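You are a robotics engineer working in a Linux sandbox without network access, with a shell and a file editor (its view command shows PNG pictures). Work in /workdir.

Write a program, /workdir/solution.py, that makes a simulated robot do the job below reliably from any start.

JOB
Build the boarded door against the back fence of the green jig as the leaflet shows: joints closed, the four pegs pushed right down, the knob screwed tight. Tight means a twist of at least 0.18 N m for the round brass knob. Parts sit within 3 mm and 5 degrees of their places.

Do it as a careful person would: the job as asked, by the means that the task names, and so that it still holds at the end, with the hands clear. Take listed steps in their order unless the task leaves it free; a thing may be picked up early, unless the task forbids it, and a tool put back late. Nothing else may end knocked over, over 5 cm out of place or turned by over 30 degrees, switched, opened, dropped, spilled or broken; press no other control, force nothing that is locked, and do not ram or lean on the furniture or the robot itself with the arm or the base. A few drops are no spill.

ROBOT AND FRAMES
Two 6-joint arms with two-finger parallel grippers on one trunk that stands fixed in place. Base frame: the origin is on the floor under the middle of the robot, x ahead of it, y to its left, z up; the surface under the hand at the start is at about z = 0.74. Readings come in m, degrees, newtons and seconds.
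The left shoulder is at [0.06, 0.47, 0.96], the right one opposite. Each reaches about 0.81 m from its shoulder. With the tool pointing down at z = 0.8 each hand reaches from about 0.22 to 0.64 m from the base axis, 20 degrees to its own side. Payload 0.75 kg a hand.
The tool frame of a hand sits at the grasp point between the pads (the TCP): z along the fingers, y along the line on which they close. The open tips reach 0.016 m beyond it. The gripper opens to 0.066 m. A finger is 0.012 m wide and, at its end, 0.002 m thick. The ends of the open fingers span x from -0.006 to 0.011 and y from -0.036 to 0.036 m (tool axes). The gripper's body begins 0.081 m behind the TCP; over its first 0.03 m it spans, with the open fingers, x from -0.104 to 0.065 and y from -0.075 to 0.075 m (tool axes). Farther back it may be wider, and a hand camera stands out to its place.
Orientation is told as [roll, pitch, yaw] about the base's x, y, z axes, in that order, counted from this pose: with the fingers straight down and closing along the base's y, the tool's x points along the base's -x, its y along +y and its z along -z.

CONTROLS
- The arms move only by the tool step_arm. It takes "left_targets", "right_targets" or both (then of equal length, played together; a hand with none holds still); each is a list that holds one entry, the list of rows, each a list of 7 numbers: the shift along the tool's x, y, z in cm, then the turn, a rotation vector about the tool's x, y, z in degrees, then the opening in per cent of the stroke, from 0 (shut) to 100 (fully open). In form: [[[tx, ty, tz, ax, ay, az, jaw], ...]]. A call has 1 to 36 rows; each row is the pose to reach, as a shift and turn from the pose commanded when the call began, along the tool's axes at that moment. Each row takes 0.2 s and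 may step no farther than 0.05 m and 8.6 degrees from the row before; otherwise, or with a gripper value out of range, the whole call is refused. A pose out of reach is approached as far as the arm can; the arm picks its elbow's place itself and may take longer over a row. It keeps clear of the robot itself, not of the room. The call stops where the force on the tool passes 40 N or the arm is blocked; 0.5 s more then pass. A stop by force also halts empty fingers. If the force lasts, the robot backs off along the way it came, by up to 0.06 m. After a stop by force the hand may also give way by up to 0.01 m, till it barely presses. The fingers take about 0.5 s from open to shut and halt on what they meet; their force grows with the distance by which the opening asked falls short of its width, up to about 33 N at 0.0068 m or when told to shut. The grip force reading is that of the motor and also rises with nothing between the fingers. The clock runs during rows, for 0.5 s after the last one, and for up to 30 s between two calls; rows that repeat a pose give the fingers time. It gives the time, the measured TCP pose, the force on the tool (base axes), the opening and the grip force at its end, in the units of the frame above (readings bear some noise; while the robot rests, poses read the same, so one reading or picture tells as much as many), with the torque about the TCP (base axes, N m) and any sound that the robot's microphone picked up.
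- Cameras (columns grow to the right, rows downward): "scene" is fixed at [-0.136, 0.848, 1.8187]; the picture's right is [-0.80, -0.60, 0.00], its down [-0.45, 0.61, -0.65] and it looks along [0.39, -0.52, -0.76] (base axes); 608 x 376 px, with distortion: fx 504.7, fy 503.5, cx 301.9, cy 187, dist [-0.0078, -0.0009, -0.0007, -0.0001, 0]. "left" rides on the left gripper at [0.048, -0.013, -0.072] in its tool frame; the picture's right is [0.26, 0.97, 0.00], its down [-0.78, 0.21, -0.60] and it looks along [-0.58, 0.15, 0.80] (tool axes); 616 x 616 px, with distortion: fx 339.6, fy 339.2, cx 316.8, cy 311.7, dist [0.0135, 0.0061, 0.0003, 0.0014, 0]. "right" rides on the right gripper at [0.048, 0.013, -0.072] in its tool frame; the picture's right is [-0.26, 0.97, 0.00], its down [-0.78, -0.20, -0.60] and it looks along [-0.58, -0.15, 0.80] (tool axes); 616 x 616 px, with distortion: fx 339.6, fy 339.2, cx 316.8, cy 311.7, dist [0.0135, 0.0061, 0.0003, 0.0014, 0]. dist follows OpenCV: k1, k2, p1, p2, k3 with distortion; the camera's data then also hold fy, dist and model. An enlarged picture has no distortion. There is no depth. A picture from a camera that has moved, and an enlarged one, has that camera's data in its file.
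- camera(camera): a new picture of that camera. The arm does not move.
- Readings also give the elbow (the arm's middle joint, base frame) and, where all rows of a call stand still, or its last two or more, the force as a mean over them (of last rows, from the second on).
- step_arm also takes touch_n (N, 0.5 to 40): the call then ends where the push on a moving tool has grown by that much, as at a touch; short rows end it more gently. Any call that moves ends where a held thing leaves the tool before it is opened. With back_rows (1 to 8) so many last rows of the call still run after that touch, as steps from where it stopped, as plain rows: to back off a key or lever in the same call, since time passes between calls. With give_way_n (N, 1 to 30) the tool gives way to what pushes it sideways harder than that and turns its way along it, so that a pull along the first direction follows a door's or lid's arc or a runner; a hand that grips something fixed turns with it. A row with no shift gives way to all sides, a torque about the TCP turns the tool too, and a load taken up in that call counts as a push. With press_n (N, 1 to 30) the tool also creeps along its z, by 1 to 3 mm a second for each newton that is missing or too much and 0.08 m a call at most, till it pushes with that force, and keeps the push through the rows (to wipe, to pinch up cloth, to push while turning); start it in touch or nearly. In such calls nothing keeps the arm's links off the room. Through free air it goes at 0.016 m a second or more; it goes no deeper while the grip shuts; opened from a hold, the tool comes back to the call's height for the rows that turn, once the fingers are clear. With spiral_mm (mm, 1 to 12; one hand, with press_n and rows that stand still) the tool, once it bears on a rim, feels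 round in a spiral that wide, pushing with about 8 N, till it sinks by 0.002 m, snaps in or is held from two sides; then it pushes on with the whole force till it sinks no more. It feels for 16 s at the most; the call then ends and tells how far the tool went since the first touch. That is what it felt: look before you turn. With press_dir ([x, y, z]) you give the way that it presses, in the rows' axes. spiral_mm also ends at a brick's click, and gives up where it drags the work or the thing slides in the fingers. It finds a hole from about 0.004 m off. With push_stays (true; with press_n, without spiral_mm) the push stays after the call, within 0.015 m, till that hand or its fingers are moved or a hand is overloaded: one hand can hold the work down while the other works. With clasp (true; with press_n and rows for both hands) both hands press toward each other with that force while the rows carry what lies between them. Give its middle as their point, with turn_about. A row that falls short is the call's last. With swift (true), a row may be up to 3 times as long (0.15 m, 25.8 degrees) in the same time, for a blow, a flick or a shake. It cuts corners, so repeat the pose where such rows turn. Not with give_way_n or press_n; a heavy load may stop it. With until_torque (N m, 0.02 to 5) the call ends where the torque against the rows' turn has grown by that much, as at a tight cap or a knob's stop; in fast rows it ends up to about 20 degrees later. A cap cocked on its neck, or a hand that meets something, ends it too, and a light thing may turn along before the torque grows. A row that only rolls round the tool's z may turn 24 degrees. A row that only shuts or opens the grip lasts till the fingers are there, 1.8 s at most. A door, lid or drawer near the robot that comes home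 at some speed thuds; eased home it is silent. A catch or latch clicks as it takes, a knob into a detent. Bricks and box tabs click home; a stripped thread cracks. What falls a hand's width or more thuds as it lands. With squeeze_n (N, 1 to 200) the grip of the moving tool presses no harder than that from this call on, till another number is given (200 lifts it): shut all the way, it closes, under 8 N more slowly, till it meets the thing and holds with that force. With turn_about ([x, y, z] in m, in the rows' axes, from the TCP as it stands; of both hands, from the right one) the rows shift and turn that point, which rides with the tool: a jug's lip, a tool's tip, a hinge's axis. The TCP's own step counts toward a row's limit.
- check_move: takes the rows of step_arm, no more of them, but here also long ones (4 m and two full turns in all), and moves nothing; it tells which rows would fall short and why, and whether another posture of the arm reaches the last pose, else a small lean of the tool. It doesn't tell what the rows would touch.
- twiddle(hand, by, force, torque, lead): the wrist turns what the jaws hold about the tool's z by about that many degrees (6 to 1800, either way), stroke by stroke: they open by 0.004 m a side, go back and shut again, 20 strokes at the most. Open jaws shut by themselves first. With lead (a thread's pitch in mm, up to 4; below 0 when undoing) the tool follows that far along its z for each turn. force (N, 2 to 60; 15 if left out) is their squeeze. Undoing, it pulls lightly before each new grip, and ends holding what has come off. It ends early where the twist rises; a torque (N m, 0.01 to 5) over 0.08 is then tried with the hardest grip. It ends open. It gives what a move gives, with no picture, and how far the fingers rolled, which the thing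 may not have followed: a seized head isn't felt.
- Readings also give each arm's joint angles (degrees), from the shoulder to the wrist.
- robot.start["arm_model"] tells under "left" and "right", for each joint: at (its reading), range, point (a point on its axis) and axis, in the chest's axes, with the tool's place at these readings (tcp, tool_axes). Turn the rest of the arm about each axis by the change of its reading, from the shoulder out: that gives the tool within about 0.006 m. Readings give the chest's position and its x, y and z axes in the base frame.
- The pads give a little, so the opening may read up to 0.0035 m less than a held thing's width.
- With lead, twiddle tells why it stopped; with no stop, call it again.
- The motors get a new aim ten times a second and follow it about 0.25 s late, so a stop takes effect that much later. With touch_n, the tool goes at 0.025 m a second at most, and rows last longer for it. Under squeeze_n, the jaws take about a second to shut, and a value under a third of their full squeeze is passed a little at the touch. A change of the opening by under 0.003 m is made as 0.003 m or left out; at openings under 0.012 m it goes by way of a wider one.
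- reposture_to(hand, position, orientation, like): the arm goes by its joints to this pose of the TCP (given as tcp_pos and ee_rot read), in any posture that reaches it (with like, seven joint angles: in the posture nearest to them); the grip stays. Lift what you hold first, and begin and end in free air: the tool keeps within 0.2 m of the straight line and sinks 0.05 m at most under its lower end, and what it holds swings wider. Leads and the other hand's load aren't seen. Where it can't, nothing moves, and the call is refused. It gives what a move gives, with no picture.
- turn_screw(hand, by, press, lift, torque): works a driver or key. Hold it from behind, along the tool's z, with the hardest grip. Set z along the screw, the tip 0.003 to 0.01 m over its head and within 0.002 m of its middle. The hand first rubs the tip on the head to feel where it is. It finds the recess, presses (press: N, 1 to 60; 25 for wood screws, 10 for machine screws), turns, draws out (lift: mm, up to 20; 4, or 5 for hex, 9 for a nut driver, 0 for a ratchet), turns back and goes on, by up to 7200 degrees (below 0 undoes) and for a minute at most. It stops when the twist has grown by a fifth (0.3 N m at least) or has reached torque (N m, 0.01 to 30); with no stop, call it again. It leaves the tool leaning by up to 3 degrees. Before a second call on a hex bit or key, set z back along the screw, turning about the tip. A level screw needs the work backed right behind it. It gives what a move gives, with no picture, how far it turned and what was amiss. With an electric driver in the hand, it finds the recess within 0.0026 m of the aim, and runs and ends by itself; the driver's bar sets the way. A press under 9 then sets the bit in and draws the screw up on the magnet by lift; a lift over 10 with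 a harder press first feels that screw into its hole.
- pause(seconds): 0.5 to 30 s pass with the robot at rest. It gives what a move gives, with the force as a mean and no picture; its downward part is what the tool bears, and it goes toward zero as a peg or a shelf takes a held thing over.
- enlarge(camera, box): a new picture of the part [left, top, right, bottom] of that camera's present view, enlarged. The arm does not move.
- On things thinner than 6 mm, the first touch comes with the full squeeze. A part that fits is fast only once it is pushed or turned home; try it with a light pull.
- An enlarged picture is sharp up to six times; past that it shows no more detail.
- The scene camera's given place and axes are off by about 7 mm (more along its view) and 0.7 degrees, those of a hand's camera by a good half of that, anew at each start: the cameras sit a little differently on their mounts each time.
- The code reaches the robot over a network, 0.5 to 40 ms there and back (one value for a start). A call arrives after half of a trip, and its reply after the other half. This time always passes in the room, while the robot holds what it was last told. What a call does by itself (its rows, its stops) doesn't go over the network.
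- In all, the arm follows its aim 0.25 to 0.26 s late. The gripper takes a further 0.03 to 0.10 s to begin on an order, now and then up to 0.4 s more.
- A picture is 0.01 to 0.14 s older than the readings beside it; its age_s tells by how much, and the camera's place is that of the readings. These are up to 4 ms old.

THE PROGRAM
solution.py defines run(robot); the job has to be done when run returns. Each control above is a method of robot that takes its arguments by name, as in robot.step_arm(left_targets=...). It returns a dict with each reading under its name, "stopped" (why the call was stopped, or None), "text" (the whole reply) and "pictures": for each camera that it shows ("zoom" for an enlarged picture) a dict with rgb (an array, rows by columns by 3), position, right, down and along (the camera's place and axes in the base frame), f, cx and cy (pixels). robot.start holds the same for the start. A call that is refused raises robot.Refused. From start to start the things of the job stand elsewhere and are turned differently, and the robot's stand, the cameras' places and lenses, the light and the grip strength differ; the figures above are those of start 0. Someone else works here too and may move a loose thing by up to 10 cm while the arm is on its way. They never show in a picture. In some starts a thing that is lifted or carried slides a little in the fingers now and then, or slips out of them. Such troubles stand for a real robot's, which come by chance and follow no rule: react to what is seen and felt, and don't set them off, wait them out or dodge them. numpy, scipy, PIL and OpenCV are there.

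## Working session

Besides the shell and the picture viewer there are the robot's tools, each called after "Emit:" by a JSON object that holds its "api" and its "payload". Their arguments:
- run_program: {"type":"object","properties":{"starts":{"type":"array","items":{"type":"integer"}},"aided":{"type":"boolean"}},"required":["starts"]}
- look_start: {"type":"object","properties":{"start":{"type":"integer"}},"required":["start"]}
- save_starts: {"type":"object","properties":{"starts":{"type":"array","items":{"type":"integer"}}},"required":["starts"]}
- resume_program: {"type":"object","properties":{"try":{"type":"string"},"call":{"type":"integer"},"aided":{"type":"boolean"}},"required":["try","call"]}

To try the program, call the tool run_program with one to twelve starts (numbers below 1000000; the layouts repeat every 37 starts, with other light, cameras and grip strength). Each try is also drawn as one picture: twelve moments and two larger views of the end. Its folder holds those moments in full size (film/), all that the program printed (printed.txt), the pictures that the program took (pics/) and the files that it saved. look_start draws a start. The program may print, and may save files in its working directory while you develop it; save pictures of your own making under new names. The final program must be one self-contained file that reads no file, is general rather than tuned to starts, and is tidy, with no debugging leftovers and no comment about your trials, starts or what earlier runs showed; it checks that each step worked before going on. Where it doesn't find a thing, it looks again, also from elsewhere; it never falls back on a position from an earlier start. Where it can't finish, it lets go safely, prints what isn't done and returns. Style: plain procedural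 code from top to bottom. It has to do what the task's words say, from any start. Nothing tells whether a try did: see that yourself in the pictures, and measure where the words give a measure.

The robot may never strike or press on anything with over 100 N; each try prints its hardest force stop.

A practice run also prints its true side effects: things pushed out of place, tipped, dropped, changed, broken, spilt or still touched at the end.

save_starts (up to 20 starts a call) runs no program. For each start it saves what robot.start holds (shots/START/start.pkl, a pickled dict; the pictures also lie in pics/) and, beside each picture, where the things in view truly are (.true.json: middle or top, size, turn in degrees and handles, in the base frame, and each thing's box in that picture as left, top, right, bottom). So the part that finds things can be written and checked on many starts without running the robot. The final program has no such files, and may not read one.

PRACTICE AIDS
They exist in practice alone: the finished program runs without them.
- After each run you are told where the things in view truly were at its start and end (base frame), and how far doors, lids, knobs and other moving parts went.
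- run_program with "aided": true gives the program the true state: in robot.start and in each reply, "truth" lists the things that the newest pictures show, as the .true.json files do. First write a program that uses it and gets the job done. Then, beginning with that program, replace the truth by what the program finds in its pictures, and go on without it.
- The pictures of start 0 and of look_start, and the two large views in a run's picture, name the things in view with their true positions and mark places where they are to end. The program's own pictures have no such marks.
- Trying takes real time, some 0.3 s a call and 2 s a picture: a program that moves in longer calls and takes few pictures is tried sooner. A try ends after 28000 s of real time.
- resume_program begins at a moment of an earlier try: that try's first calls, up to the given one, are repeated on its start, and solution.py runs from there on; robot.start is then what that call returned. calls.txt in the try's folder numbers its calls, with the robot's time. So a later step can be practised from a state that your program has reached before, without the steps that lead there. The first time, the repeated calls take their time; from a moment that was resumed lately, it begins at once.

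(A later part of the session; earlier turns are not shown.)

```bash
cd /workdir && ls && wc -l src/*.py && cat src/10_geom.py src/20_shapes.py
```

```text
__pycache__
dev
ed.py
mk
pics
runs
sh.py
shots
solution.py
src
src_bak1
src_bak2
src_bak3
src_bak4
start0
   140 src/10_geom.py
   168 src/20_shapes.py
   118 src/30_filter.py
   335 src/40_vision.py
   166 src/50_motion.py
   171 src/55_plan.py
   330 src/60_search.py
    59 src/65_survey.py
   370 src/70_bars.py
   321 src/80_round.py
    94 src/90_job.py
  2272 total
"""Builds the boarded door in the green jig.

Everything is seen with the two hand cameras.  Edge models of the things are
fitted to the pictures, and one Kalman filter holds the poses of the things
together with the errors of the arms.  Lengths are in metres and angles in
radians, except in the drawings of the parts, which are in millimetres.
"""
import cv2
import numpy as np
from scipy.spatial.transform import Rotation

MM = 1e-3
DEG = np.pi / 180
HANDS = ('left', 'right')
SIDE = {'left': 1, 'right': -1}
TABLE = 0.740
PLATE = TABLE + 12 * MM
UP = np.array([0.0, 0.0, 1.0])
RANDOM = np.random.default_rng(0)


class Trouble(Exception):
    """A step that could not be done."""


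# ---------------------------------------------------------------- geometry

def rx(a):
    c, s = np.cos(a), np.sin(a)
    return np.array([[1, 0, 0], [0, c, -s], [0, s, c]])


def ry(a):
    c, s = np.cos(a), np.sin(a)
    return np.array([[c, 0, s], [0, 1, 0], [-s, 0, c]])


def rz(a):
    c, s = np.cos(a), np.sin(a)
    return np.array([[c, -s, 0], [s, c, 0], [0, 0, 1]])


def frame(position=(0, 0, 0), axes=np.eye(3)):
    pose = np.eye(4)
    pose[:3, :3], pose[:3, 3] = axes, position
    return pose


def inverse(pose):
    return frame(-pose[:3, :3].T @ pose[:3, 3], pose[:3, :3].T)


def apply(pose, points):
    return np.asarray(points) @ pose[:3, :3].T + pose[:3, 3]


def shifted(pose, shift):
    return frame(pose[:3, 3] + shift, pose[:3, :3])


def twist(step):
    """The pose given by a shift and a rotation vector."""
    return frame(step[:3], Rotation.from_rotvec(step[3:]).as_matrix())


def untwist(pose):
    return np.r_[pose[:3, 3], Rotation.from_matrix(pose[:3, :3]).as_rotvec()]


def unit(vector):
    return vector / (np.linalg.norm(vector, axis=-1, keepdims=True) + 1e-12)


def wrap(angle):
    return (angle + np.pi) % (2 * np.pi) - np.pi


def heading(pose):
    return np.arctan2(pose[1, 0], pose[0, 0])


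def turn_between(start, end):
    """The shortest rotation that takes one unit vector to another."""
    normal = np.cross(start, end)
    angle = np.arctan2(np.linalg.norm(normal), start @ end)
    return Rotation.from_rotvec(angle * unit(normal)).as_matrix()


def spread(shift_mm, turn_deg):
    """Standard deviations of a pose, each given for all axes or for each."""
    return np.r_[np.ones(3) * shift_mm * MM, np.ones(3) * turn_deg * DEG]


def lying(shift_mm, turn_deg):
    """Standard deviations for a thing that lies flat on a known surface."""
    return spread(np.array([shift_mm, shift_mm, 0.1]), np.array([0.05, 0.05, turn_deg]))


# -------------------------------------------------------------- kinematics

SHOULDER = {hand: np.array([0.06, 0.47 * SIDE[hand], 0.96]) for hand in HANDS}
ELBOW = np.array([0.05955, 0, 0.3])
UPPER_ARM, FOREARM, WRIST = np.linalg.norm(ELBOW), 0.3, 0.1997
ELBOW_BEND = np.arctan2(ELBOW[0], ELBOW[2])
JOINT_LOW = np.array([-150, -90, 30, -100, 12, -170]) * DEG
JOINT_HIGH = np.array([150, 67, 165, 100, 122, 170]) * DEG
STROKE = 66 * MM
DOWN = np.diag([-1.0, 1.0, -1.0])


def forward(hand, q):
    axes = rz(q[0]) @ ry(q[1])
    point = SHOULDER[hand] + axes @ ELBOW
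    axes = axes @ ry(q[2])
    point = point + FOREARM * axes[:, 2]
    axes = axes @ rz(q[3]) @ ry(q[4]) @ rz(q[5])
    return frame(point + WRIST * axes[:, 2], axes)


def joints(hand, pose):
    """Joint angles for a pose; the arm is straight for one out of reach."""
    wrist = pose[:3, 3] - WRIST * pose[:3, 2] - SHOULDER[hand]
    reach = np.linalg.norm(wrist)
    squares = UPPER_ARM ** 2 - FOREARM ** 2 + reach ** 2
    lift = np.arccos(min(1, squares / (2 * UPPER_ARM * reach)))
    fold = np.arcsin(min(1, UPPER_ARM * np.sin(lift) / FOREARM))
    q0 = np.arctan2(wrist[1], wrist[0])
    q1 = np.arctan2(np.hypot(*wrist[:2]), wrist[2]) - lift - ELBOW_BEND
    q2 = lift + fold + ELBOW_BEND
    rest = (rz(q0) @ ry(q1 + q2)).T @ pose[:3, :3]
    return np.array([q0, q1, q2, np.arctan2(rest[1, 2], rest[0, 2]),
                     np.arccos(np.clip(rest[2, 2], -1, 1)),
                     np.arctan2(rest[2, 1], -rest[2, 0])])


def read_pose(reply, hand):
    turn = Rotation.from_euler('xyz', reply[hand + '_ee_rot'], degrees=True)
    return frame(reply[hand + '_tcp_pos'], turn.as_matrix() @ DOWN)


# --------------------------------------------------- drawings of the things
# A part has its origin under its middle and its length along x.  Mortises and
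# grooves are on its +y side.

def rect(x0, x1, y0, y1):
    return [(x0, y0), (x1, y0), (x1, y1), (x0, y1)]


def circle(x, y, radius, count=16):
    turns = np.arange(count) * 2 * np.pi / count
    return [(x + radius * np.cos(a), y + radius * np.sin(a)) for a in turns]


def prism(outline, bottom, top, colour=None):
    """A convex solid: the normals and offsets of its faces, and its corners."""
    corners = np.array(outline, float)
    sides = np.roll(corners, -1, 0) - corners
    normals = unit(np.c_[sides[:, 1], -sides[:, 0], np.zeros(len(sides))])
    normals *= np.sign(normals[0, :2] @ (corners[0] - corners.mean(0)))
    offsets = np.r_[(normals[:, :2] * corners).sum(1), top, -bottom]
    return dict(normals=np.r_[normals, [UP, -UP]], offsets=offsets * MM, colour=colour,
                corners=np.array([(*corner, z) for z in (top, bottom) for corner in corners]) * MM)


def path(outline, z):
    return [((*a, z), (*b, z)) for a, b in zip(outline, outline[1:])]


def loop(outline, z):
    return path(outline + outline[:1], z)


def posts(outline, bottom, top):
    return [((*corner, bottom), (*corner, top)) for corner in outline]


def block(outline, bottom, top):
    return (loop(outline, bottom) + loop(outline, top)
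            + posts(outline, bottom, top))


def lathe(profile):
    """Points on a convex turned body, given as (radius, height) pairs."""
    return MM * np.array([(*point, z) for radius, z in profile
                          for point in circle(0, 0, radius, 48)])


def along_lines(lines, pitch):
    """Evenly spaced points on straight lines, and the lines' directions."""
    points, ways = [np.zeros((0, 3))], [np.zeros((0, 3))]
    for start, end in np.array(lines, float):
        count = max(1, round(np.linalg.norm(end - start) / pitch))
        shares = (np.arange(count)[:, None] + 0.5) / count
        points.append(start + shares * (end - start))
        ways.append(np.tile(unit(end - start), (count, 1)))
    return np.vstack(points) * MM, np.vstack(ways)


def drawing(colour, size, solids, lines, turned=(), pitch=3):
    points, ways = along_lines(lines, pitch)
    return dict(colour=colour, size=np.array(size) * MM, solids=solids,
                points=points, ways=ways, turned=list(turned))


def draw_stile(studded):
    body = rect(-130, 130, -20, 20)
    lines = block(body, 0, 20)
    for x in (-110, 110):
        lines += loop(circle(x, 5, 4.9), 20)
        mouth = [(a, 20, z) for a, z in rect(x - 13, x + 13, 5.5, 14.5)]
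        lines += list(zip(mouth, mouth[1:] + mouth[:1]))
    stud = [lathe([(3, 20), (3, 34), (2, 35)])] if studded else []
    return drawing('wood', (260, 40, 20), [prism(body, 0, 20)], lines, stud)


def draw_rail():
    body = rect(-60, 60, -20, 20)
    solids = [prism(body, 0, 20)]
    lines = loop(body, 0) + loop(body, 20) + posts(body[:2], 0, 20)
    lines += path(body[2:], 6.3) + path(body[2:], 13.7)
    for end in (-1, 1):
        tenon = [(end * x, y) for x, y in ((60, -12), (87, -12), (90, -9),
                                           (90, 9), (87, 12), (60, 12))]
        solids.append(prism(tenon, 6.7, 13.3))
        lines += loop(tenon, 13.3) + path(tenon, 6.7)
        lines += loop(circle(end * 75, 0, 5), 13.3)
    return drawing('wood', (180, 40, 20), solids, lines)


def draw_board(colour):
    body = [(-89.4, -17.5), (-87, -20), (87, -20), (89.4, -17.5)]
    body += [(-x, -y) for x, y in body]
    top = rect(-89.4, 89.4, -17.7, 17.7)
    lines = loop(body, 0) + path(body[1:3], 13.8) + path(body[5:7], 13.8)
    lines += path(top[1:3], 16) + path([top[3], top[0]], 16)
    for end in (-1, 1):
        lines += path([(end * 89.4, -20), (end * 96.2, -20)], 11.3)
        lines += path([(end * 89.4, 20), (end * 96.2, 20)], 11.3)
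        for z in (7, 13):
            lines += path([(end * 96.2, -17), (end * 96.2, 17)], z)
    solids = [prism(body, 0, 13.8), prism(top, 0, 16), prism(rect(-96.2, 96.2, -17, 17), 7, 13),
              prism(rect(-96.2, 96.2, -20, 20), 8.7, 11.3)]
    return drawing(colour, (192, 40, 16), solids, lines)


def draw_jig():
    """The origin is on the plate, at the middle of the back fence's face."""
    plate, back = rect(-265, 19.5, -152, 152), rect(0, 19.5, -152, 152)
    solids = [prism(plate, -12, 0), prism(back, 0, 14.6, 'fence')]
    lines = block(plate, -12, 0) + loop(back, 14.6) + posts(back, 0, 14.6)
    lines += path([(0, -131), (0, 131)], 0)
    for side in (-1, 1):
        fence = [(x, side * y) for x, y in ((0, 130.8), (-120, 130.8), (-140.3, 136.2),
                                            (-140.3, 151.5), (0, 151.5))]
        solids.append(prism(fence, 0, 7.7, 'fence'))
        lines += path(fence, 7.7) + path(fence[:4], 0) + posts(fence[2:4], 0, 7.7)
    return drawing('green', (285, 304, 15), solids, lines, pitch=4)


def draw_stand(length, width, posts_at=()):
    body = rect(-length / 2, length / 2, -width / 2, width / 2)
    solids = [prism(body, 0, 18)] + [prism(circle(x, 0, 7.5), 18, 25.8, 'wood') for x in posts_at]
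    return drawing('green', (length, width, 18), solids, block(body, 0, 18))


def draw_leaflet():
    """A sheet that leans back by 27 degrees; the origin is under its lower edge."""
    wedge = prism(rect(0, 193, -210, 210), 0, 265)
    wedge['normals'] = np.r_[wedge['normals'], [(-0.891, 0, 0.454)]]
    wedge['offsets'] = np.r_[wedge['offsets'], 0]
    wedge['corners'][:4, 0] = 135 * MM
    lines = path([(190, -210), (0, -210), (0, 210), (190, 210)], 0)
    lines += [((0, y, 0), (135, y, 265)) for y in (-210, 210)]
    return drawing('warm', (193, 420, 265), [wedge], lines, pitch=6)


# The corners of a finger at its tip and 40 mm behind it, in the tool's axes.
FINGER_TIP = MM * np.array([(-1.34, 0.17, 16), (8.29, 0.17, 16),
                            (8.29, 1.97, 16), (-1.34, 1.97, 16)])
FINGER_ROOT = MM * np.array([(-15.3, 3.94, -24), (17.5, 4.32, -24),
                             (16.59, 18.84, -24), (-15.3, 12, -24)])


def finger(opening, side, share):
    """The section of a finger at that share of the way from tip to root."""
    corners = FINGER_TIP + share * (FINGER_ROOT - FINGER_TIP)
    return (corners + [0, 0.49 * opening, 0]) * [1, side, 1]


PEGS = ('peg 1', 'peg 2', 'peg 3', 'peg 4')
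PEG = drawing('dark', (10, 10, 36), [prism(circle(0, 0, 4.6, 8), 4, 35)], [],
              [lathe([(3.3, 0), (5, 4.6), (5, 35.2), (4.2, 36)])])
ROSE = drawing('warm', (32, 32, 5), [prism(circle(0, 0, 15.7), 0, 5)], loop(circle(0, 0, 3.3), 5),
               [lathe([(16, 0), (16, 5)])], pitch=1.5)
KNOB = drawing('warm', (28, 28, 30),
               [prism(circle(0, 0, 7.7), 0, 17), prism(circle(0, 0, 13.7), 17, 26.7)], [],
               [lathe([(8, 0), (8, 17)]), lathe([(14, 17), (14, 26.7), (12, 28.3), (8, 29.2), (3, 30.2)])])
SHAPES = {
    'jig': draw_jig(),
    'plain stile': draw_stile(False), 'studded stile': draw_stile(True),
    'left rail': draw_rail(), 'right rail': draw_rail(), 'dark board': draw_board('dark'),
    'leaflet': draw_leaflet(),
    'first pale board': draw_board('pale'), 'last pale board': draw_board('pale'),
    'peg block': draw_stand(136, 40), 'knob block': draw_stand(116, 48, (-30, 30)),
    'knob': KNOB, 'rose': ROSE, **{name: PEG for name in PEGS},
}
```

```bash
cd /workdir && cat src/50_motion.py src/55_plan.py
```

```text
# -------------------------------------------------------------------- motion
# A joint comes to rest off its aim, by its sag and, against the way it last
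# went, by its friction.  Aims allow for that, and each move improves the figures.

JOINT_SLACK = np.array([0.04, 0.04, 0.06, 0.1, 0.1, 0.25]) * DEG
STIFFNESS = np.array([72, 200, 200, 60, 100, 12])
GLANCE = ('hand', 'q', 'focal', 'centre', 'clear', 'green', 'dark', 'wood', 'pale', 'warm')
link, glances, bumps = {}, [], []


def call(control, **arguments):
    """Use one of the robot's controls and take in its readings."""
    try:
        reply = getattr(link['robot'], control)(**arguments)
    except link['robot'].Refused as refusal:
        raise Trouble('%s was refused: %s' % (control, refusal)) from None
    for hand in HANDS:
        if hand + '_ee_rot' in reply:
            arms[hand].update(q=joints(hand, read_pose(reply, hand)),
                              opening=reply[hand + '_opening'],
                              force=np.array(reply[hand + '_contact_force']),
                              moment=np.array(reply[hand + '_moment']))
    return reply


def lag(hand, q, ways):
    """How far from their aims the joints rest after going these ways (0: still)."""
    pose = forward(hand, q)
    out = np.hypot(*(pose[:2, 3] - SHOULDER[hand][:2]))
    lean = pose[:2, 2] @ [np.cos(q[0]), np.sin(q[0])]
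    sag = np.array([0, 2.35 * out, 0.55, 0, 0.5 * lean, 0]) * DEG
    friction = np.array([0.28, 1.5 * out, 0.48, 0.13, 0.2, 0.36]) * DEG
    learnt = arms[hand]['learnt']
    return sag + learnt[0] - ways * (friction + learnt[1])


def bend(hand, q, force):
    """How far the joints give under that force at the tool."""
    moves = [forward(hand, q + step)[:3, 3] - forward(hand, q)[:3, 3] for step in 1e-6 * np.eye(6)]
    return np.dot(moves, force) / 1e-6 / STIFFNESS


def play(hand, steps):
    """Play rows of shifts and turns from the present aim."""
    arm = arms[hand]
    targets = [[*map(float, step / spread(10, 1)), float(100 * arm['jaw'] / STROKE)] for step in steps]
    stopped = call('step_arm', squeeze_n=arm['squeeze'], **{hand + '_targets': [targets]})['stopped']
    if stopped:
        arm['aim'] = arm['q']
        raise Trouble('the %s arm stopped: %s' % (hand, stopped))


def send(hand, aims):
    """Play a list of joint aims."""
    poses = [forward(hand, q) for q in [arms[hand]['aim']] + aims]
    rows = poses[:1]
    for start, end in zip(poses, poses[1:]):
        step = untwist(inverse(start) @ end)
        count = 1 + int(max(np.linalg.norm(step[:3]) / 0.048, np.linalg.norm(step[3:]) / (8.3 * DEG)))
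        rows += [start @ twist(step * k / count) for k in range(1, count + 1)]
    for first in range(0, len(rows) - 1, 20):
        play(hand, [untwist(inverse(rows[first]) @ pose) for pose in rows[first + 1:first + 21]])
    arms[hand]['aim'] = aims[-1]


def roll_to(hand, angle, pace=22 * DEG):
    """Turn the wrist's last joint alone."""
    arm = arms[hand]
    turn = angle - arm['aim'][5]
    count = 1 + int(abs(turn) / pace)
    play(hand, [np.r_[np.zeros(5), turn * k / count] for k in range(1, count + 1)])
    arm['aim'] = np.r_[arm['aim'][:5], angle]


def eased(length, pace):
    """Shares of a way of that length, in steps that start softly and end slowly."""
    steps = [min(0.7 * MM, length)]
    while sum(steps) < length:
        steps.insert(0, min(2.3 * steps[0], pace, 0.6 * (length - sum(steps)) + 0.3 * pace))
    return np.cumsum(steps) / sum(steps)


def way_to(hand, goal, pace, level=1.0, detour=lambda pose, share: pose):
    """Readings along a line to a true pose; at full level a held thing does not tip."""
    first, last, start, path = arms[hand]['q'], readings_for(hand, goal), tool_pose(hand), []
    length = max(np.linalg.norm(goal[:3, 3] - start[:3, 3]), 0.25 * np.abs(last - first).max())
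    for share in eased(length + 1e-6, pace):
        q = first + share * (last - first)
        axes, between = tool_pose(hand, q)[:3, :3], start + share * (goal - start)
        upright = unit(axes @ between[2, :3])
        axes = turn_between(upright, unit(upright + level * (UP - upright))) @ axes
        path.append(q + wrap(readings_for(hand, detour(frame(between[:3, 3], axes), share)) - q))
    return path


def follow(hand, path, force=np.zeros(3)):
    """Lead the joints along a path of readings, allowing for their lag and a load."""
    arm, aims = arms[hand], []
    arm['ways'], turned_at = np.zeros(6), arm['q']
    for i, q in enumerate(path):
        going = np.abs(q - turned_at) > JOINT_SLACK
        arm['ways'] = np.where(going, np.sign(q - turned_at), arm['ways'])
        turned_at = np.where(going, q, turned_at)
        aims.append(q - lag(hand, q, arm['ways'])
                    + bend(hand, q, force) * min(1, (i + 1) / min(3, len(path))))
    send(hand, aims)


def glide(hand, goal, pace, force=np.zeros(3)):
    """Move the tool in a straight line, ready to push with that force."""
    follow(hand, way_to(hand, goal, pace), force)


def learn(hand):
    """Improve the sag and friction of those joints that have just moved freely."""
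    arm = arms[hand]
    miss = (arm['q'] - arm['aim'] - lag(hand, arm['q'], arm['ways'])).clip(-DEG, DEG)
    arm['learnt'] += [0.3 * miss * arm['ways'] ** 2, -0.12 * miss * arm['ways']]


def off_by(hand, pose):
    """How far the tool is from a pose, a degree counting as a millimetre."""
    miss = untwist(inverse(pose) @ tool_pose(hand))
    return max(np.linalg.norm(miss[:3]), np.linalg.norm(miss[3:]) / DEG * MM)


def go(hand, goal, within=1.0, pace=35 * MM):
    """Move the tool through free air until it is that near a pose."""
    for _ in range(6):
        glide(hand, goal, pace)
        if off_by(hand, goal) > 8 * MM and np.linalg.norm(arms[hand]['force']) > 18:
            bumps.append(tool_pose(hand)[:2, 3])
            raise Trouble('something is in the way of the %s hand' % hand)
        learn(hand)
        if off_by(hand, goal) < within:
            break


def set_jaws(hand, opening):
    if abs(opening - arms[hand]['jaw']) > 0.5 * MM:
        arms[hand]['jaw'] = opening
        send(hand, [arms[hand]['aim']] * 2)


def rest_pose(hand):
    return frame([0.30, 0.46 * SIDE[hand], 1.0], DOWN)


def wake(hand):
    """Bring an arm to rest by its joints, which also tells where it is aimed."""
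    pose = rest_pose(hand)
    call('reposture_to', hand=hand, position=list(map(float, pose[:3, 3])), orientation=[0, 0, 0])
    arms[hand].update(aim=joints(hand, pose), learnt=np.zeros((2, 6)), squeeze=200)


def look(hand):
    picture = call('camera', camera=hand)['pictures'][hand]
    let_flex(hand)
    view = make_view(hand, picture)
    if view['opening'] > 60 * MM:
        fit_fingers(view)
        arms[hand]['window'] = {key: view[key] for key in ('clear', 'focal', 'centre')}
    glances[:] = glances[-59:] + [{key: view[key] for key in GLANCE}]
    return view


# ------------------------------------------------------------------ planning

CRUISING = TABLE + 64 * MM
TIP = np.array([3.5, 0, 16]) * MM
BODY = MM * np.array(
    [(x, y, z) for x in np.linspace(-104, 65, 9) for y in np.linspace(-75, 75, 7) for z in (-81, -135)]
    + [(x, y, -64) for x in (35, 55, 72) for y in (-35, 0, 35)])
# Until the leaflet is found, the hands keep out of this room behind the jig.
LEAFLET_ROOM = dict(normals=np.array([(-0.891, 0, 0.454), (0, 1, 0), (0, -1, 0), UP]),
                    offsets=np.array([-35, 360, 360, 260]) * MM)
PLATFORM = prism(rect(-500, 190, -900, 900), 0, 835)
TABLE_TOP = dict(normals=UP[None], offsets=np.array([TABLE]))


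def tool_at(tip, yaw, lean, roll=0.0):
    """The tool's pose with the middle of its fingertips at that point."""
    axes = rz(yaw) @ rx(roll) @ ry(lean) @ DOWN
    return frame(tip - axes @ TIP, axes)


def random_axes(most_tilt):
    bearing, yaw = RANDOM.uniform(-np.pi, np.pi, 2)
    return rz(bearing) @ ry(most_tilt * RANDOM.random() ** 0.7) @ rz(yaw) @ DOWN


def finger_points(opening, shares=(0, 0.1, 0.2, 0.3, 0.4, 0.55, 0.75, 1, 1.3, 1.7)):
    return np.vstack([finger(opening, side, share) for share in shares for side in (-1, 1)])


def obstacles(ignore=()):
    """The faces of all that stands about, and where each solid's faces begin."""
    solids = [(TABLE_TOP, frame()), (PLATFORM, frame())]
    if 'jig' in things and 'leaflet' not in things:
        solids.append((LEAFLET_ROOM, pose_of('jig')))
    solids += [(solid, pose_of(name)) for name in things for solid in SHAPES[name]['solids']
               if name not in ignore and not things[name]['held_by']]
    normals = [solid['normals'] @ pose[:3, :3].T for solid, pose in solids]
    offsets = [solid['offsets'] + n @ pose[:3, 3] for (solid, pose), n in zip(solids, normals)]
    return np.vstack(normals), np.concatenate(offsets), np.cumsum([0] + [*map(len, offsets)])[:-1]


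def gaps(points, world):
    """How far each point is from the nearest obstacle."""
    normals, offsets, firsts = world
    return np.maximum.reduceat(points @ normals.T - offsets, firsts, axis=1).min(1)


def strain(hand, pose):
    """A cost that grows toward the ends of the joints' ranges."""
    q = readings_for(hand, pose)
    room = np.minimum(q - JOINT_LOW, JOINT_HIGH - q)
    return np.exp(-room / (9 * DEG)).sum() if room.min() > 0 else np.inf


def trouble_at(hand, pose, opening, world, room=2 * MM):
    """The cost of a pose: the arm's strain, the hand's lack of room, and earlier bumps there."""
    cost = strain(hand, pose) + 2 * sum(np.linalg.norm(pose[:2, 3] - bump) < 12 * MM for bump in bumps)
    if cost < np.inf:
        fingers = gaps(apply(pose, finger_points(opening)), world).min()
        body = gaps(apply(pose, BODY), world).min()
        cost += 0.4 * max(0, room - fingers) / MM + 0.15 * max(0, 15 * MM + room - body) / MM
    return cost


def cheapest(options, what):
    """The option with the least cost, which comes first in each."""
    best = min(options, key=lambda option: option[0], default=[np.inf])
    if best[0] > 20:
        raise Trouble('no way to ' + what)
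    return best[1:]


def distance_to(hand, pose):
    return np.abs(readings_for(hand, pose) - arms[hand]['q']) @ [1, 1, 1, 0.5, 0.5, 0.3]


def raised(pose, height):
    return shifted(pose, height * UP)


def held_by(hand):
    return [name for name in things if things[name]['held_by'] == hand]


def points_on(hand):
    """Points on a hand and on what it holds, in the tool's axes."""
    points = [finger_points(arms[hand]['opening'], (0, 0.5, 1)), BODY]
    for name in held_by(hand):
        box = [(x, y, z) for x in (-0.5, 0, 0.5) for y in (-0.5, 0.5) for z in (0, 1)]
        points.append(apply(inverse(tool_pose(hand)) @ pose_of(name), box * SHAPES[name]['size']))
    return np.vstack(points)


def cruise(hand, goal):
    """Take the tool over the things until it is above a pose.

    A round load would roll far if it fell, so it is carried slowly, and close over what lies below."""
    points, world = points_on(hand), obstacles()
    gently = any(name not in BARS for name in held_by(hand))
    tops = relief(1) if gently else np.full(CELLS.shape[:2], CRUISING, np.float32)
    floor = np.max([grown(tops, 12 + 5 * k) + (14 - 10 * k) * MM for k in range(1 + 4 * gently)], 0)

    def lifted(pose, dip=0.0):
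        low = apply(pose, points)
        return raised(pose, max(-dip, (height_in(floor, low).clip(max=CRUISING) - low[:, 2]).max()))

    if off_by(hand, lifted(tool_pose(hand))) > 5 * MM:
        go(hand, lifted(tool_pose(hand)))
    options, dip = [], gently * 0.7 * np.linalg.norm((goal - tool_pose(hand))[:2, 3])
    for level, bow in ((1, 0), (1, 0.04), (1, 0.1), (0.6, 0), (0.6, 0.05), (0, 0), (0, 0.06)):
        inward = bow * unit((SHOULDER[hand] - goal[:3, 3]) * [1, 1, 0])
        path = way_to(hand, lifted(goal), (14 if gently else 35) * MM, level, lambda pose, share: lifted(
            shifted(pose, np.sin(np.pi * share) * inward), dip * min(share, 1 - share)))
        beyond = max(np.max([JOINT_LOW - path, path - JOINT_HIGH]) - 3 * DEG, 0)
        gap = min(gaps(apply(tool_pose(hand, q), points), world).min() for q in path)
        options.append((beyond / DEG + 0.3 * max(0, 12 * MM - gap) / MM + 2 * (1 - level) + 5 * bow, path))
        if options[-1][0] < 0.6:
            break
    follow(hand, min(options, key=lambda option: option[0])[1])
    learn(hand)


def travel(hand, goal, within=4 * MM):
    """Take the tool to a pose, with the other arm at rest."""
    other = HANDS[hand == 'left']
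    if off_by(other, rest_pose(other)) > 0.08:
        cruise(other, rest_pose(other))
    if off_by(hand, goal) > 0.02:
        cruise(hand, goal)
    if off_by(hand, goal) > within:
        go(hand, goal, within)


def viewpoints(hands, points, distance, steep, bearing):
    """Hands and poses, with their costs, from which the camera shows these points."""
    world, middle, options = obstacles(), points.mean(0), []
    before = np.reshape([camera_of(glance)[:3, 3] for glance in glances[-3:]], (-1, 3))
    for hand in hands:
        arm, eye = arms[hand], mount(hand)
        for _ in range(700):
            axes = random_axes(50 * DEG)
            ray = axes @ eye[:3, :3] @ unit(np.r_[RANDOM.normal([0, 0.15], 0.15), 1])
            pose = frame(middle - distance * RANDOM.uniform(0.9, 1.2) * ray - axes @ eye[:3, 3], axes)
            cost = trouble_at(hand, pose, STROKE, world, 25 * MM)
            if cost == np.inf:
                continue
            cost += 0.3 * max(0, CRUISING - apply(pose, finger_points(STROKE, [0]))[:, 2].min()) / MM
            seen = apply(inverse(pose @ eye), points)
            cost += 5 * (1 - lookup(arm['window']['clear'], project(arm['window'], seen)).mean())
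            cost += ((np.arcsin(-ray[2]) - steep) / (22 * DEG)) ** 2 + 0.25 * distance_to(hand, pose)
            cost += 0.8 * np.exp(-((before - (pose @ eye)[:3, 3]) ** 2).sum(1) / (0.4 * distance) ** 2).sum()
            if bearing is not None:
                cost += 2 * (1 + np.cos(np.arctan2(ray[1], ray[0]) - bearing))
            options.append((cost, hand, pose))
    return [option for option in options if option[0] < 20]


def look_at(points, distance, steep=70 * DEG, bearing=None, hands=HANDS):
    """A picture of these points, from that far, that steeply and from that side."""
    hand, pose = cheapest(viewpoints(hands, np.array(points), distance, steep, bearing)
                          or viewpoints(hands, np.array(points), distance + 0.15, steep, bearing), 'look there')
    travel(hand, pose, 0.02)
    set_jaws(hand, STROKE)
    return look(hand)


def corners_of(*names):
    return np.vstack([apply(pose_of(name), solid['corners'])
                      for name in names for solid in SHAPES[name]['solids']])
```

```bash
cd /workdir && cat src/70_bars.py
```

```text
# ----------------------------------------------------------- picking things up

OPENINGS = [(0, 58 * MM), (0.2, 53 * MM), (0.6, 49 * MM), (1.2, 46 * MM)]


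def plan_grip(name, grips, routes):
    """Costs, hands, grips and openings that suit a bar's place, each with its best route."""
    world, pose, options = obstacles([name]), pose_of(name), []
    for hand in HANDS:
        for cost, grip in grips:
            if strain(hand, pose @ grip) == np.inf:
                continue
            here, opening = min((trouble_at(hand, pose @ grip, opening, world, 3.5 * MM) + extra, opening)
                                for extra, opening in OPENINGS)
            there, route = min((sum(trouble_at(hand, place @ grip, OPENINGS[-1][1], world)
                                    for place in route), i) for i, route in enumerate(routes))
            roomy = gaps(apply(pose @ grip, finger_points(opening)), world).min() > 1.5 * MM
            options.append((cost + here + there + 3 * (not roomy), hand, grip, opening, route))
    return options


def bar_grips(name):
    """Grips to carry a bar with: near its middle, leaning along it, and either way round."""
    best = 48 * SIDE[name.split()[0]] if 'rail' in name else 0
    return [(((along - best) / 35) ** 2 + (lean / 35) ** 2,
             tool_at(np.array([along, 0, 6.5 + abs(lean) / 20]) * MM, yaw, lean * DEG))
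            for along in ([best] if best else range(-45, 46, 15))
            for lean in range(-35, 36, 7) for yaw in (0, np.pi)]


def drag_grips(name):
    """Grips that will do to drag a bar: anywhere along it, shallow, or tilted across it."""
    reach, _, top = SHAPES[name]['solids'][0]['corners'].max(0) / MM - [12, 0, 0]
    return [((along / 150) ** 2 + (lean / 45) ** 2 + extra,
             tool_at(np.array([along, 0, height]) * MM, yaw, lean * DEG, roll * DEG))
            for along in np.linspace(-reach, reach, 9) for lean in range(-36, 37, 12) for yaw in (0, np.pi)
            for extra, roll, height in ((0, 0, 7), (0.5, 0, top - 5.5), (1, -12, 10.5), (1, 12, 10.5))]


def close_on(hand, name):
    """Shut the jaws on a thing, and make sure that they stop at its width."""
    set_jaws(hand, 0)
    call('pause', seconds=0.5)
    if not -4.5 * MM < arms[hand]['opening'] - SHAPES[name]['size'][1] < 3 * MM:
        raise Trouble('the fingers missed the ' + name)
    pose = inverse(tool_pose(hand)) @ pose_of(name)
    pose[1, 3] -= apply(pose, SHAPES[name]['size'][2] * 0.7 * UP)[1]
    anchor(name, tool_pose(hand) @ pose, spread(1.2, 1.5), hand)
    things[name]['taken_from'] = pose_of(name)


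def see_in_hand(view, name):
    """Measure a held thing, allowing for its having slid in the fingers."""
    doubts = [spread(0.2, 0.3), spread(2, 4), spread(np.array([SHAPES[name]['size'][0] * 50 + 3, 4, 4]), 10)]
    if not track_best(view, name, [(None, doubt) for doubt in doubts]):
        raise Trouble('the %s is not seen in the hand' % name)


def let_go(hand, name, opening, doubt):
    pose = pose_of(name)
    set_jaws(hand, opening)
    anchor(name, pose, doubt)


def lay_flat(name, height, doubt):
    pose = pose_of(name)
    anchor(name, frame([*pose[:2, 3], height], rz(heading(pose))), doubt)


# ------------------------------------------------------------------- the bars
# For each: its place and yaws in the jig, the x from which it comes in, the x at
# which it is set down before its joint, and how far the hand can slide it.

BARS = {
    'plain stile': dict(x=-20, y=0, yaws=[90], start=-172, down=-105, held=-37),
    'left rail': dict(x=-100, y=110, yaws=[180], start=-165, down=-135, held=-100),
    'right rail': dict(x=-100, y=-110, yaws=[0], start=-165, down=-135, held=-100),
    'first pale board': dict(x=-60, y=0, yaws=[90, -90], start=-216, down=-186, held=-77),
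    'dark board': dict(x=-100, y=0, yaws=[90, -90], start=-216, down=-186, held=-117),
    'last pale board': dict(x=-140, y=0, yaws=[90, -90], start=-216, down=-186, held=-157),
    'studded stile': dict(x=-180, y=0, yaws=[-90], start=-226, down=-218, held=-196),
}
AHEAD = np.array([1.0, 0.0, 0.0])


def built_before(name):
    return list(BARS)[:list(BARS).index(name)]


def lane(name):
    """The y in the jig at which a bar meets those that are already there."""
    if name == 'plain stile':
        return 0.0
    if 'rail' in name:
        return BARS[name]['y'] + jig_place('plain stile')[1]
    return (jig_place('left rail', (60, 0, 0))[1] + jig_place('right rail', (-60, 0, 0))[1]) / 2


def grip_bar(hand, name, grip, opening):
    """Check from above that a bar is still there, and shut the jaws on it."""
    travel(hand, raised(pose_of(name) @ grip, 45 * MM))
    set_jaws(hand, opening)
    view = look(hand)
    track(view, [other for other in things if other != name])
    if not track_loose(view, name):
        raise Trouble('the %s is not there' % name)
    go(hand, raised(pose_of(name) @ grip, 20 * MM), 1.2 * MM)
    go(hand, pose_of(name) @ grip, 2 * MM, 12 * MM)
    close_on(hand, name)


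def plan_drag(hand, name, grip):
    """The tool's poses along a free way over the table, to where a bar has room and is in easy reach."""
    world, tool, options = obstacles([name]), pose_of(name) @ grip, []
    around = (world[0][1:], world[1][1:], world[2][1:] - 1)
    outline = apply(inverse(grip), SHAPES[name]['points'][SHAPES[name]['points'][:, 2] == 0] + 4 * MM * UP)
    grips = [inverse(grip) @ tool_at(7 * MM * UP, yaw, lean * DEG) for lean in (-28, 0, 28) for yaw in (0, np.pi)]

    def dragged(move):
        return frame(tool[:3, 3] + [*move[:2], 0], rz(move[2]) @ tool[:3, :3])

    for move in RANDOM.normal(size=(2500, 3)) * [0.06, 0.06, 30 * DEG] * RANDOM.uniform(0.1, 1.2, (2500, 1)):
        end = dragged(move)
        x, y, _ = (end @ inverse(grip) - pose_of('jig'))[:3, 3]
        if x < 0.2 and abs(y) < 0.52 and strain(hand, end) < 1.5:
            cost = 0.3 * max(0, 16 - gaps(apply(end, outline), around).min() / MM)
            cost += 3 * min(strain(hand, end @ other) for other in grips)
            options.append((cost + np.linalg.norm(move * [10, 10, 1]), move))
    least = min(gaps(apply(tool, outline), around).min() - 0.5 * MM, 4 * MM)
    for _, move in sorted(options, key=lambda option: option[0]):
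        way = [dragged(share * move) for share in np.linspace(0, 1, 25)]
        if all(gaps(apply(pose, outline), around).min() > least and strain(hand, pose) < np.inf for pose in way):
            return way
    raise Trouble('there is no room for the ' + name)


def make_room(name):
    """Drag a bar that lies hard against something, or far off, to a better place."""
    hand, grip, opening, _ = cheapest(plan_grip(name, drag_grips(name), [[]]), 'reach the ' + name)
    way = plan_drag(hand, name, grip)
    grip_bar(hand, name, grip, opening)
    note('drag', hand, grip[:3, 3] / MM, opening / MM, (way[-1] - way[0])[:3, 3] / MM)
    height = tool_pose(hand)[2, 3] + 1.5 * MM
    glide(hand, frame([*way[-1][:2, 3], height], way[-1][:3, :3]), 6 * MM)
    let_go(hand, name, 56 * MM, lying(3, 3))
    lay_flat(name, TABLE, lying(3, 3))
    go(hand, raised(tool_pose(hand), 35 * MM), pace=12 * MM)
    find_again(name)


def take_bar(name):
    """Grip a bar so that it can be brought into its lane; gives the hand and the yaw for that."""
    bar = BARS[name]
    for drags in range(3):
        routes = [[in_jig(x, lane(name), 0, yaw) for x in (bar['start'], bar['down'] + 19)]
                  for yaw in bar['yaws']]
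        options = plan_grip(name, bar_grips(name), routes)
        note('grip', name, min([option[0] for option in options], default=99.0))
        if any(option[0] < 6 for option in options) or pose_of(name)[2, 3] > TABLE + 5 * MM or drags == 2:
            break
        make_room(name)
    hand, grip, opening, route = cheapest(options, 'take the ' + name)
    grip_bar(hand, name, grip, opening)
    return hand, bar['yaws'][route]


def holding_at(hand, name, place):
    """The tool's pose that brings a held thing to that place."""
    return place @ inverse(pose_of(name)) @ tool_pose(hand)


def skew_of(name):
    """By how many degrees a bar is turned from the way it belongs, and that yaw."""
    return min(((wrap(heading(pose_of(name)) - heading(in_jig(0, 0, 0, yaw))) / DEG, yaw)
                for yaw in BARS[name]['yaws']), key=lambda pair: abs(pair[0]))


def engaged(name):
    """Whether a bar lies in its lane and has entered its joint."""
    x, y, z = jig_place(name)
    return x > BARS[name]['down'] + 12 and abs(y - lane(name)) < 6 and abs(z) < 3 and abs(skew_of(name)[0]) < 9


def in_lane(hand, name, x, aside=0.0, z=-1.0, skew=0.0):
    """The tool's pose that brings a held bar to that x in its lane."""
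    return holding_at(hand, name, in_jig(x, lane(name) + aside, z, skew_of(name)[1] + skew))


def draw_out(hand, name):
    """Free a held bar that is caught in its lane; a wedged board is turned on until it is loose."""
    (x, y, z), skew = jig_place(name), skew_of(name)[0]
    if BARS[name]['down'] < x < 0 and abs(y - lane(name)) < 15 and abs(z) < 3 and abs(skew) < 30:
        wedged = 'board' in name and abs(skew) > 9
        glide(hand, in_lane(hand, name, x - 40, 0, 0, 38 * np.sign(skew)) if wedged
              else in_lane(hand, name, BARS[name]['down'] - 3, z=0), 4 * MM)


def lay_in_lane(hand, name, yaw):
    """Set a held bar down before its joint, and take it again lying flat."""
    bar, fixed = BARS[name], ['jig'] + built_before(name)
    for height in (36, 12):
        travel(hand, holding_at(hand, name, in_jig(bar['start'], lane(name), height, yaw)), 3 * MM)
        view = look(hand)
        track(view, fixed)
        see_in_hand(view, name)
    go(hand, in_lane(hand, name, bar['start'], z=4), 1.2 * MM)
    glide(hand, in_lane(hand, name, bar['down'], z=3), 8 * MM)
    glide(hand, in_lane(hand, name, bar['down'], z=0.5), 3 * MM)
    let_go(hand, name, 46 * MM, lying(1.5, 1))
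    lay_flat(name, PLATE, lying(1.5, 1))
    track(look(hand), fixed + [name])
    close_on(hand, name)
    note('down', jig_place(name) - [0, lane(name), 0])


def enter(hand, name):
    """Bring a held bar through the mouth of its joint; says whether it went in.

    A board goes in with one end first, and bears on that rail while the other end follows."""
    down = BARS[name]['down']
    for side, wider in ((1, 0), (-1, 0), (1, 1.3), (-1, 1.3), (1, 2.6)):
        side *= SIDE[hand]
        stages = ([(-3.5, 1.5 + wider, 5), (7, 1.5 + wider, 5), (7.5, -3 - wider, 5), (19, -2.5, 0)]
                  if 'board' in name else [(1, 0.7 + wider, 0), (19, 0.7 + wider, 0)])
        for ahead, aside, skew in stages:
            glide(hand, in_lane(hand, name, down + ahead, side * aside, skew=side * skew), 3 * MM,
                  (ahead > 10) * AHEAD)
            note('enter', side, wider, jig_place(name) - [0, lane(name), 0], skew_of(name)[0], arms[hand]['force'])
        if jig_place(name)[0] > down + 14:
            return True
        glide(hand, in_lane(hand, name, down), 3 * MM)
    return False


def slide_in(hand, name):
    """Slide a held bar into its joint as far as the hand can go, and let go."""
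    bar, moving = BARS[name], enter(hand, name)
    deepest = max([x for x in np.arange(bar['held'], bar['down'], -5)
                   if strain(hand, in_lane(hand, name, x)) < 1.2], default=bar['down'])
    while moving and jig_place(name)[0] < deepest - 2.5:
        x = jig_place(name)[0]
        glide(hand, in_lane(hand, name, min(deepest, x + 32)), 5 * MM, AHEAD)
        note('stroke', jig_place(name) - [0, lane(name), 0], arms[hand]['force'])
        moving = jig_place(name)[0] > x + 0.7 * min(deepest - x, 32)
    if 'rail' in name and engaged(name):
        glide(hand, in_lane(hand, name, jig_place(name)[0] + 2), MM, 10 * AHEAD)
    glide(hand, in_lane(hand, name, jig_place(name)[0], 2 * np.sign(bar['y'])), MM)
    let_go(hand, name, 47 * MM, lying(1.5, 1))
    lay_flat(name, PLATE, lying(2, 1))
    go(hand, raised(tool_pose(hand), 35 * MM))


def plan_push(name, start, end, top, square):
    """The hand, opening and poses for a push; two spread fingertips keep a bar square."""
    world, options = obstacles([name]), []
    for hand in HANDS:
        for count in range(400):
            opening = 62 * MM * (square and count < 100)
            axes = (rz(heading(pose_of('jig'))) @ ry(RANDOM.uniform(-42, 42) * DEG) @ rz(count * np.pi) @ DOWN
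                    if opening else random_axes(42 * DEG))
            tips = finger_points(opening, np.linspace(0, 0.8, 17)) @ axes.T
            lift = 6.5 * MM - tips[:, 2].min()
            low = tips[tips[:, 2] + lift < top * MM]
            nose = low[low[:, 0] > low[:, 0].max() - MM].mean(0) * [1, not opening, 0]
            poses = [frame(in_jig(x, start[1])[:3, 3] + lift * UP - nose, axes)
                     for x in (start[0] - 8, end)]
            cost = trouble_at(hand, poses[0], opening, world) + strain(hand, poses[1])
            cost += 2 * axes[0, 1] ** 2 + ((axes[0, 2] - 0.3) / 0.4) ** 2 + 5 * (square and not opening)
            cost += 2 * axes[1, 2] ** 2 + 0.3 * distance_to(hand, poses[0])
            options.append((cost, hand, opening, *poses))
    return cheapest(options, 'push the ' + name)


def push(name, start, end, top, squeeze, square=False):
    """Push a bar at a point of its near face, in jig millimetres; gives how far it fell short."""
    hand, opening, behind, home = plan_push(name, start, end, top, square)
    travel(hand, raised(behind, 25 * MM))
    set_jaws(hand, opening)
    go(hand, behind, 2 * MM, 12 * MM)
    short = home[0, 3] - tool_pose(hand)[0, 3]
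    for rest in np.arange(short - 30 * MM, -35 * MM, -25 * MM).clip(-1.5 * MM):
        glide(hand, shifted(home, -rest * AHEAD), 6 * MM, AHEAD)
        short = home[0, 3] - tool_pose(hand)[0, 3]
        note('push', hand, opening / MM, (tool_pose(hand)[:3, 3] - home[:3, 3]) / MM, arms[hand]['force'])
        if rest < 0 or short > rest + 9 * MM:
            break
    if squeeze and short < 6 * MM:
        glide(hand, shifted(home, (3 * MM - short) * AHEAD), MM, squeeze * AHEAD)
        note('squeeze', hand, (tool_pose(hand)[:3, 3] - home[:3, 3]) / MM, arms[hand]['force'])
        short = home[0, 3] - tool_pose(hand)[0, 3]
    glide(hand, shifted(tool_pose(hand), -8 * MM * AHEAD), 4 * MM)
    go(hand, raised(tool_pose(hand), 30 * MM), 4 * MM)
    return short / MM


def track_in_jig(view, name):
    """Track a bar that may have shifted in its lane; a fit beyond its place is a false one."""
    before = pose_of(name)
    if track_loose(view, name) and jig_place(name)[0] < BARS[name]['x'] + 2.5:
        return True
    anchor(name, before, lying(2, 1))
    return False


def inspect(name):
    """Measure a bar that is in the jig, together with those that are there before it."""
    names = built_before(name) + [name]
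    for other in names:
        loosen(other, lying(1, 0.5))
    for _ in range(4):
        view = look_at(corners_of(*names), 0.26)
        seen = track(view, ['jig'] + names, 0.7)
        seen += [other for other in names if other not in seen and track_in_jig(view, other)]
        if name in seen:
            return
    raise Trouble('the %s is not where it was put' % name)


def shortfalls(name):
    """How far from home a cross bar is 70 mm to the left and to the right of its middle."""
    places = np.array([jig_place(name, (along, 0, 0)) for along in (-70, 70)])
    return BARS[name]['x'] - places[np.argsort(-places[:, 1]), 0]


def seat_bar(name):
    """Push a cross bar home: at its middle while it is square, else at the end that lags."""
    bar, top = BARS[name], SHAPES[name]['size'][2] / MM
    for _ in range(8):
        short = shortfalls(name)
        if short.max() < 1.5:
            return
        if not engaged(name):
            break
        side = np.sign(short[0] - short[1]) * (np.ptp(short) > min(6, short.min() + 1))
        behind, goal = (short.max(), max(0, short.min() - 3)) if side else (short.mean() + np.ptp(short) / 4, 0)
        left = goal + max(0, push(name, (bar['x'] - 20 - behind, lane(name) + 70 * side),
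                                  bar['x'] - 20 - goal, top, 0 if goal > 2 else 12, not side))
        short = np.array([short[0] if side < 0 else left, short[1] if side > 0 else left])
        anchor(name, in_jig(bar['x'] - short.mean(), lane(name), 0,
                            skew_of(name)[1] + (short[0] - short[1]) / 140 / DEG), lying(2, 1.5))
        inspect(name)
        note('seat', side, behind, goal, left, '->', shortfalls(name))
    raise Trouble('the %s does not go home' % name)


def seat_rail(name):
    """Push a rail home by its free tenon."""
    for _ in range(4):
        x, y, _ = jig_place(name)
        note('rail', x - jig_place('plain stile')[0], y - lane(name))
        if x > BARS[name]['x'] - 1.5:
            return
        if not engaged(name):
            break
        left = push(name, (x - 90, y), BARS[name]['x'] - 90, 13, 12)
        anchor(name, in_jig(BARS[name]['x'] - max(0, left), y, 0, skew_of(name)[1]), lying(2, 1.5))
        inspect(name)
    raise Trouble('the %s does not go home' % name)


def fit_bar(name):
    if not engaged(name):
        hand, yaw = take_bar(name)
        draw_out(hand, name)
        lay_in_lane(hand, name, yaw)
        slide_in(hand, name)
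    inspect(name)
    (seat_rail if 'rail' in name else seat_bar)(name)
```

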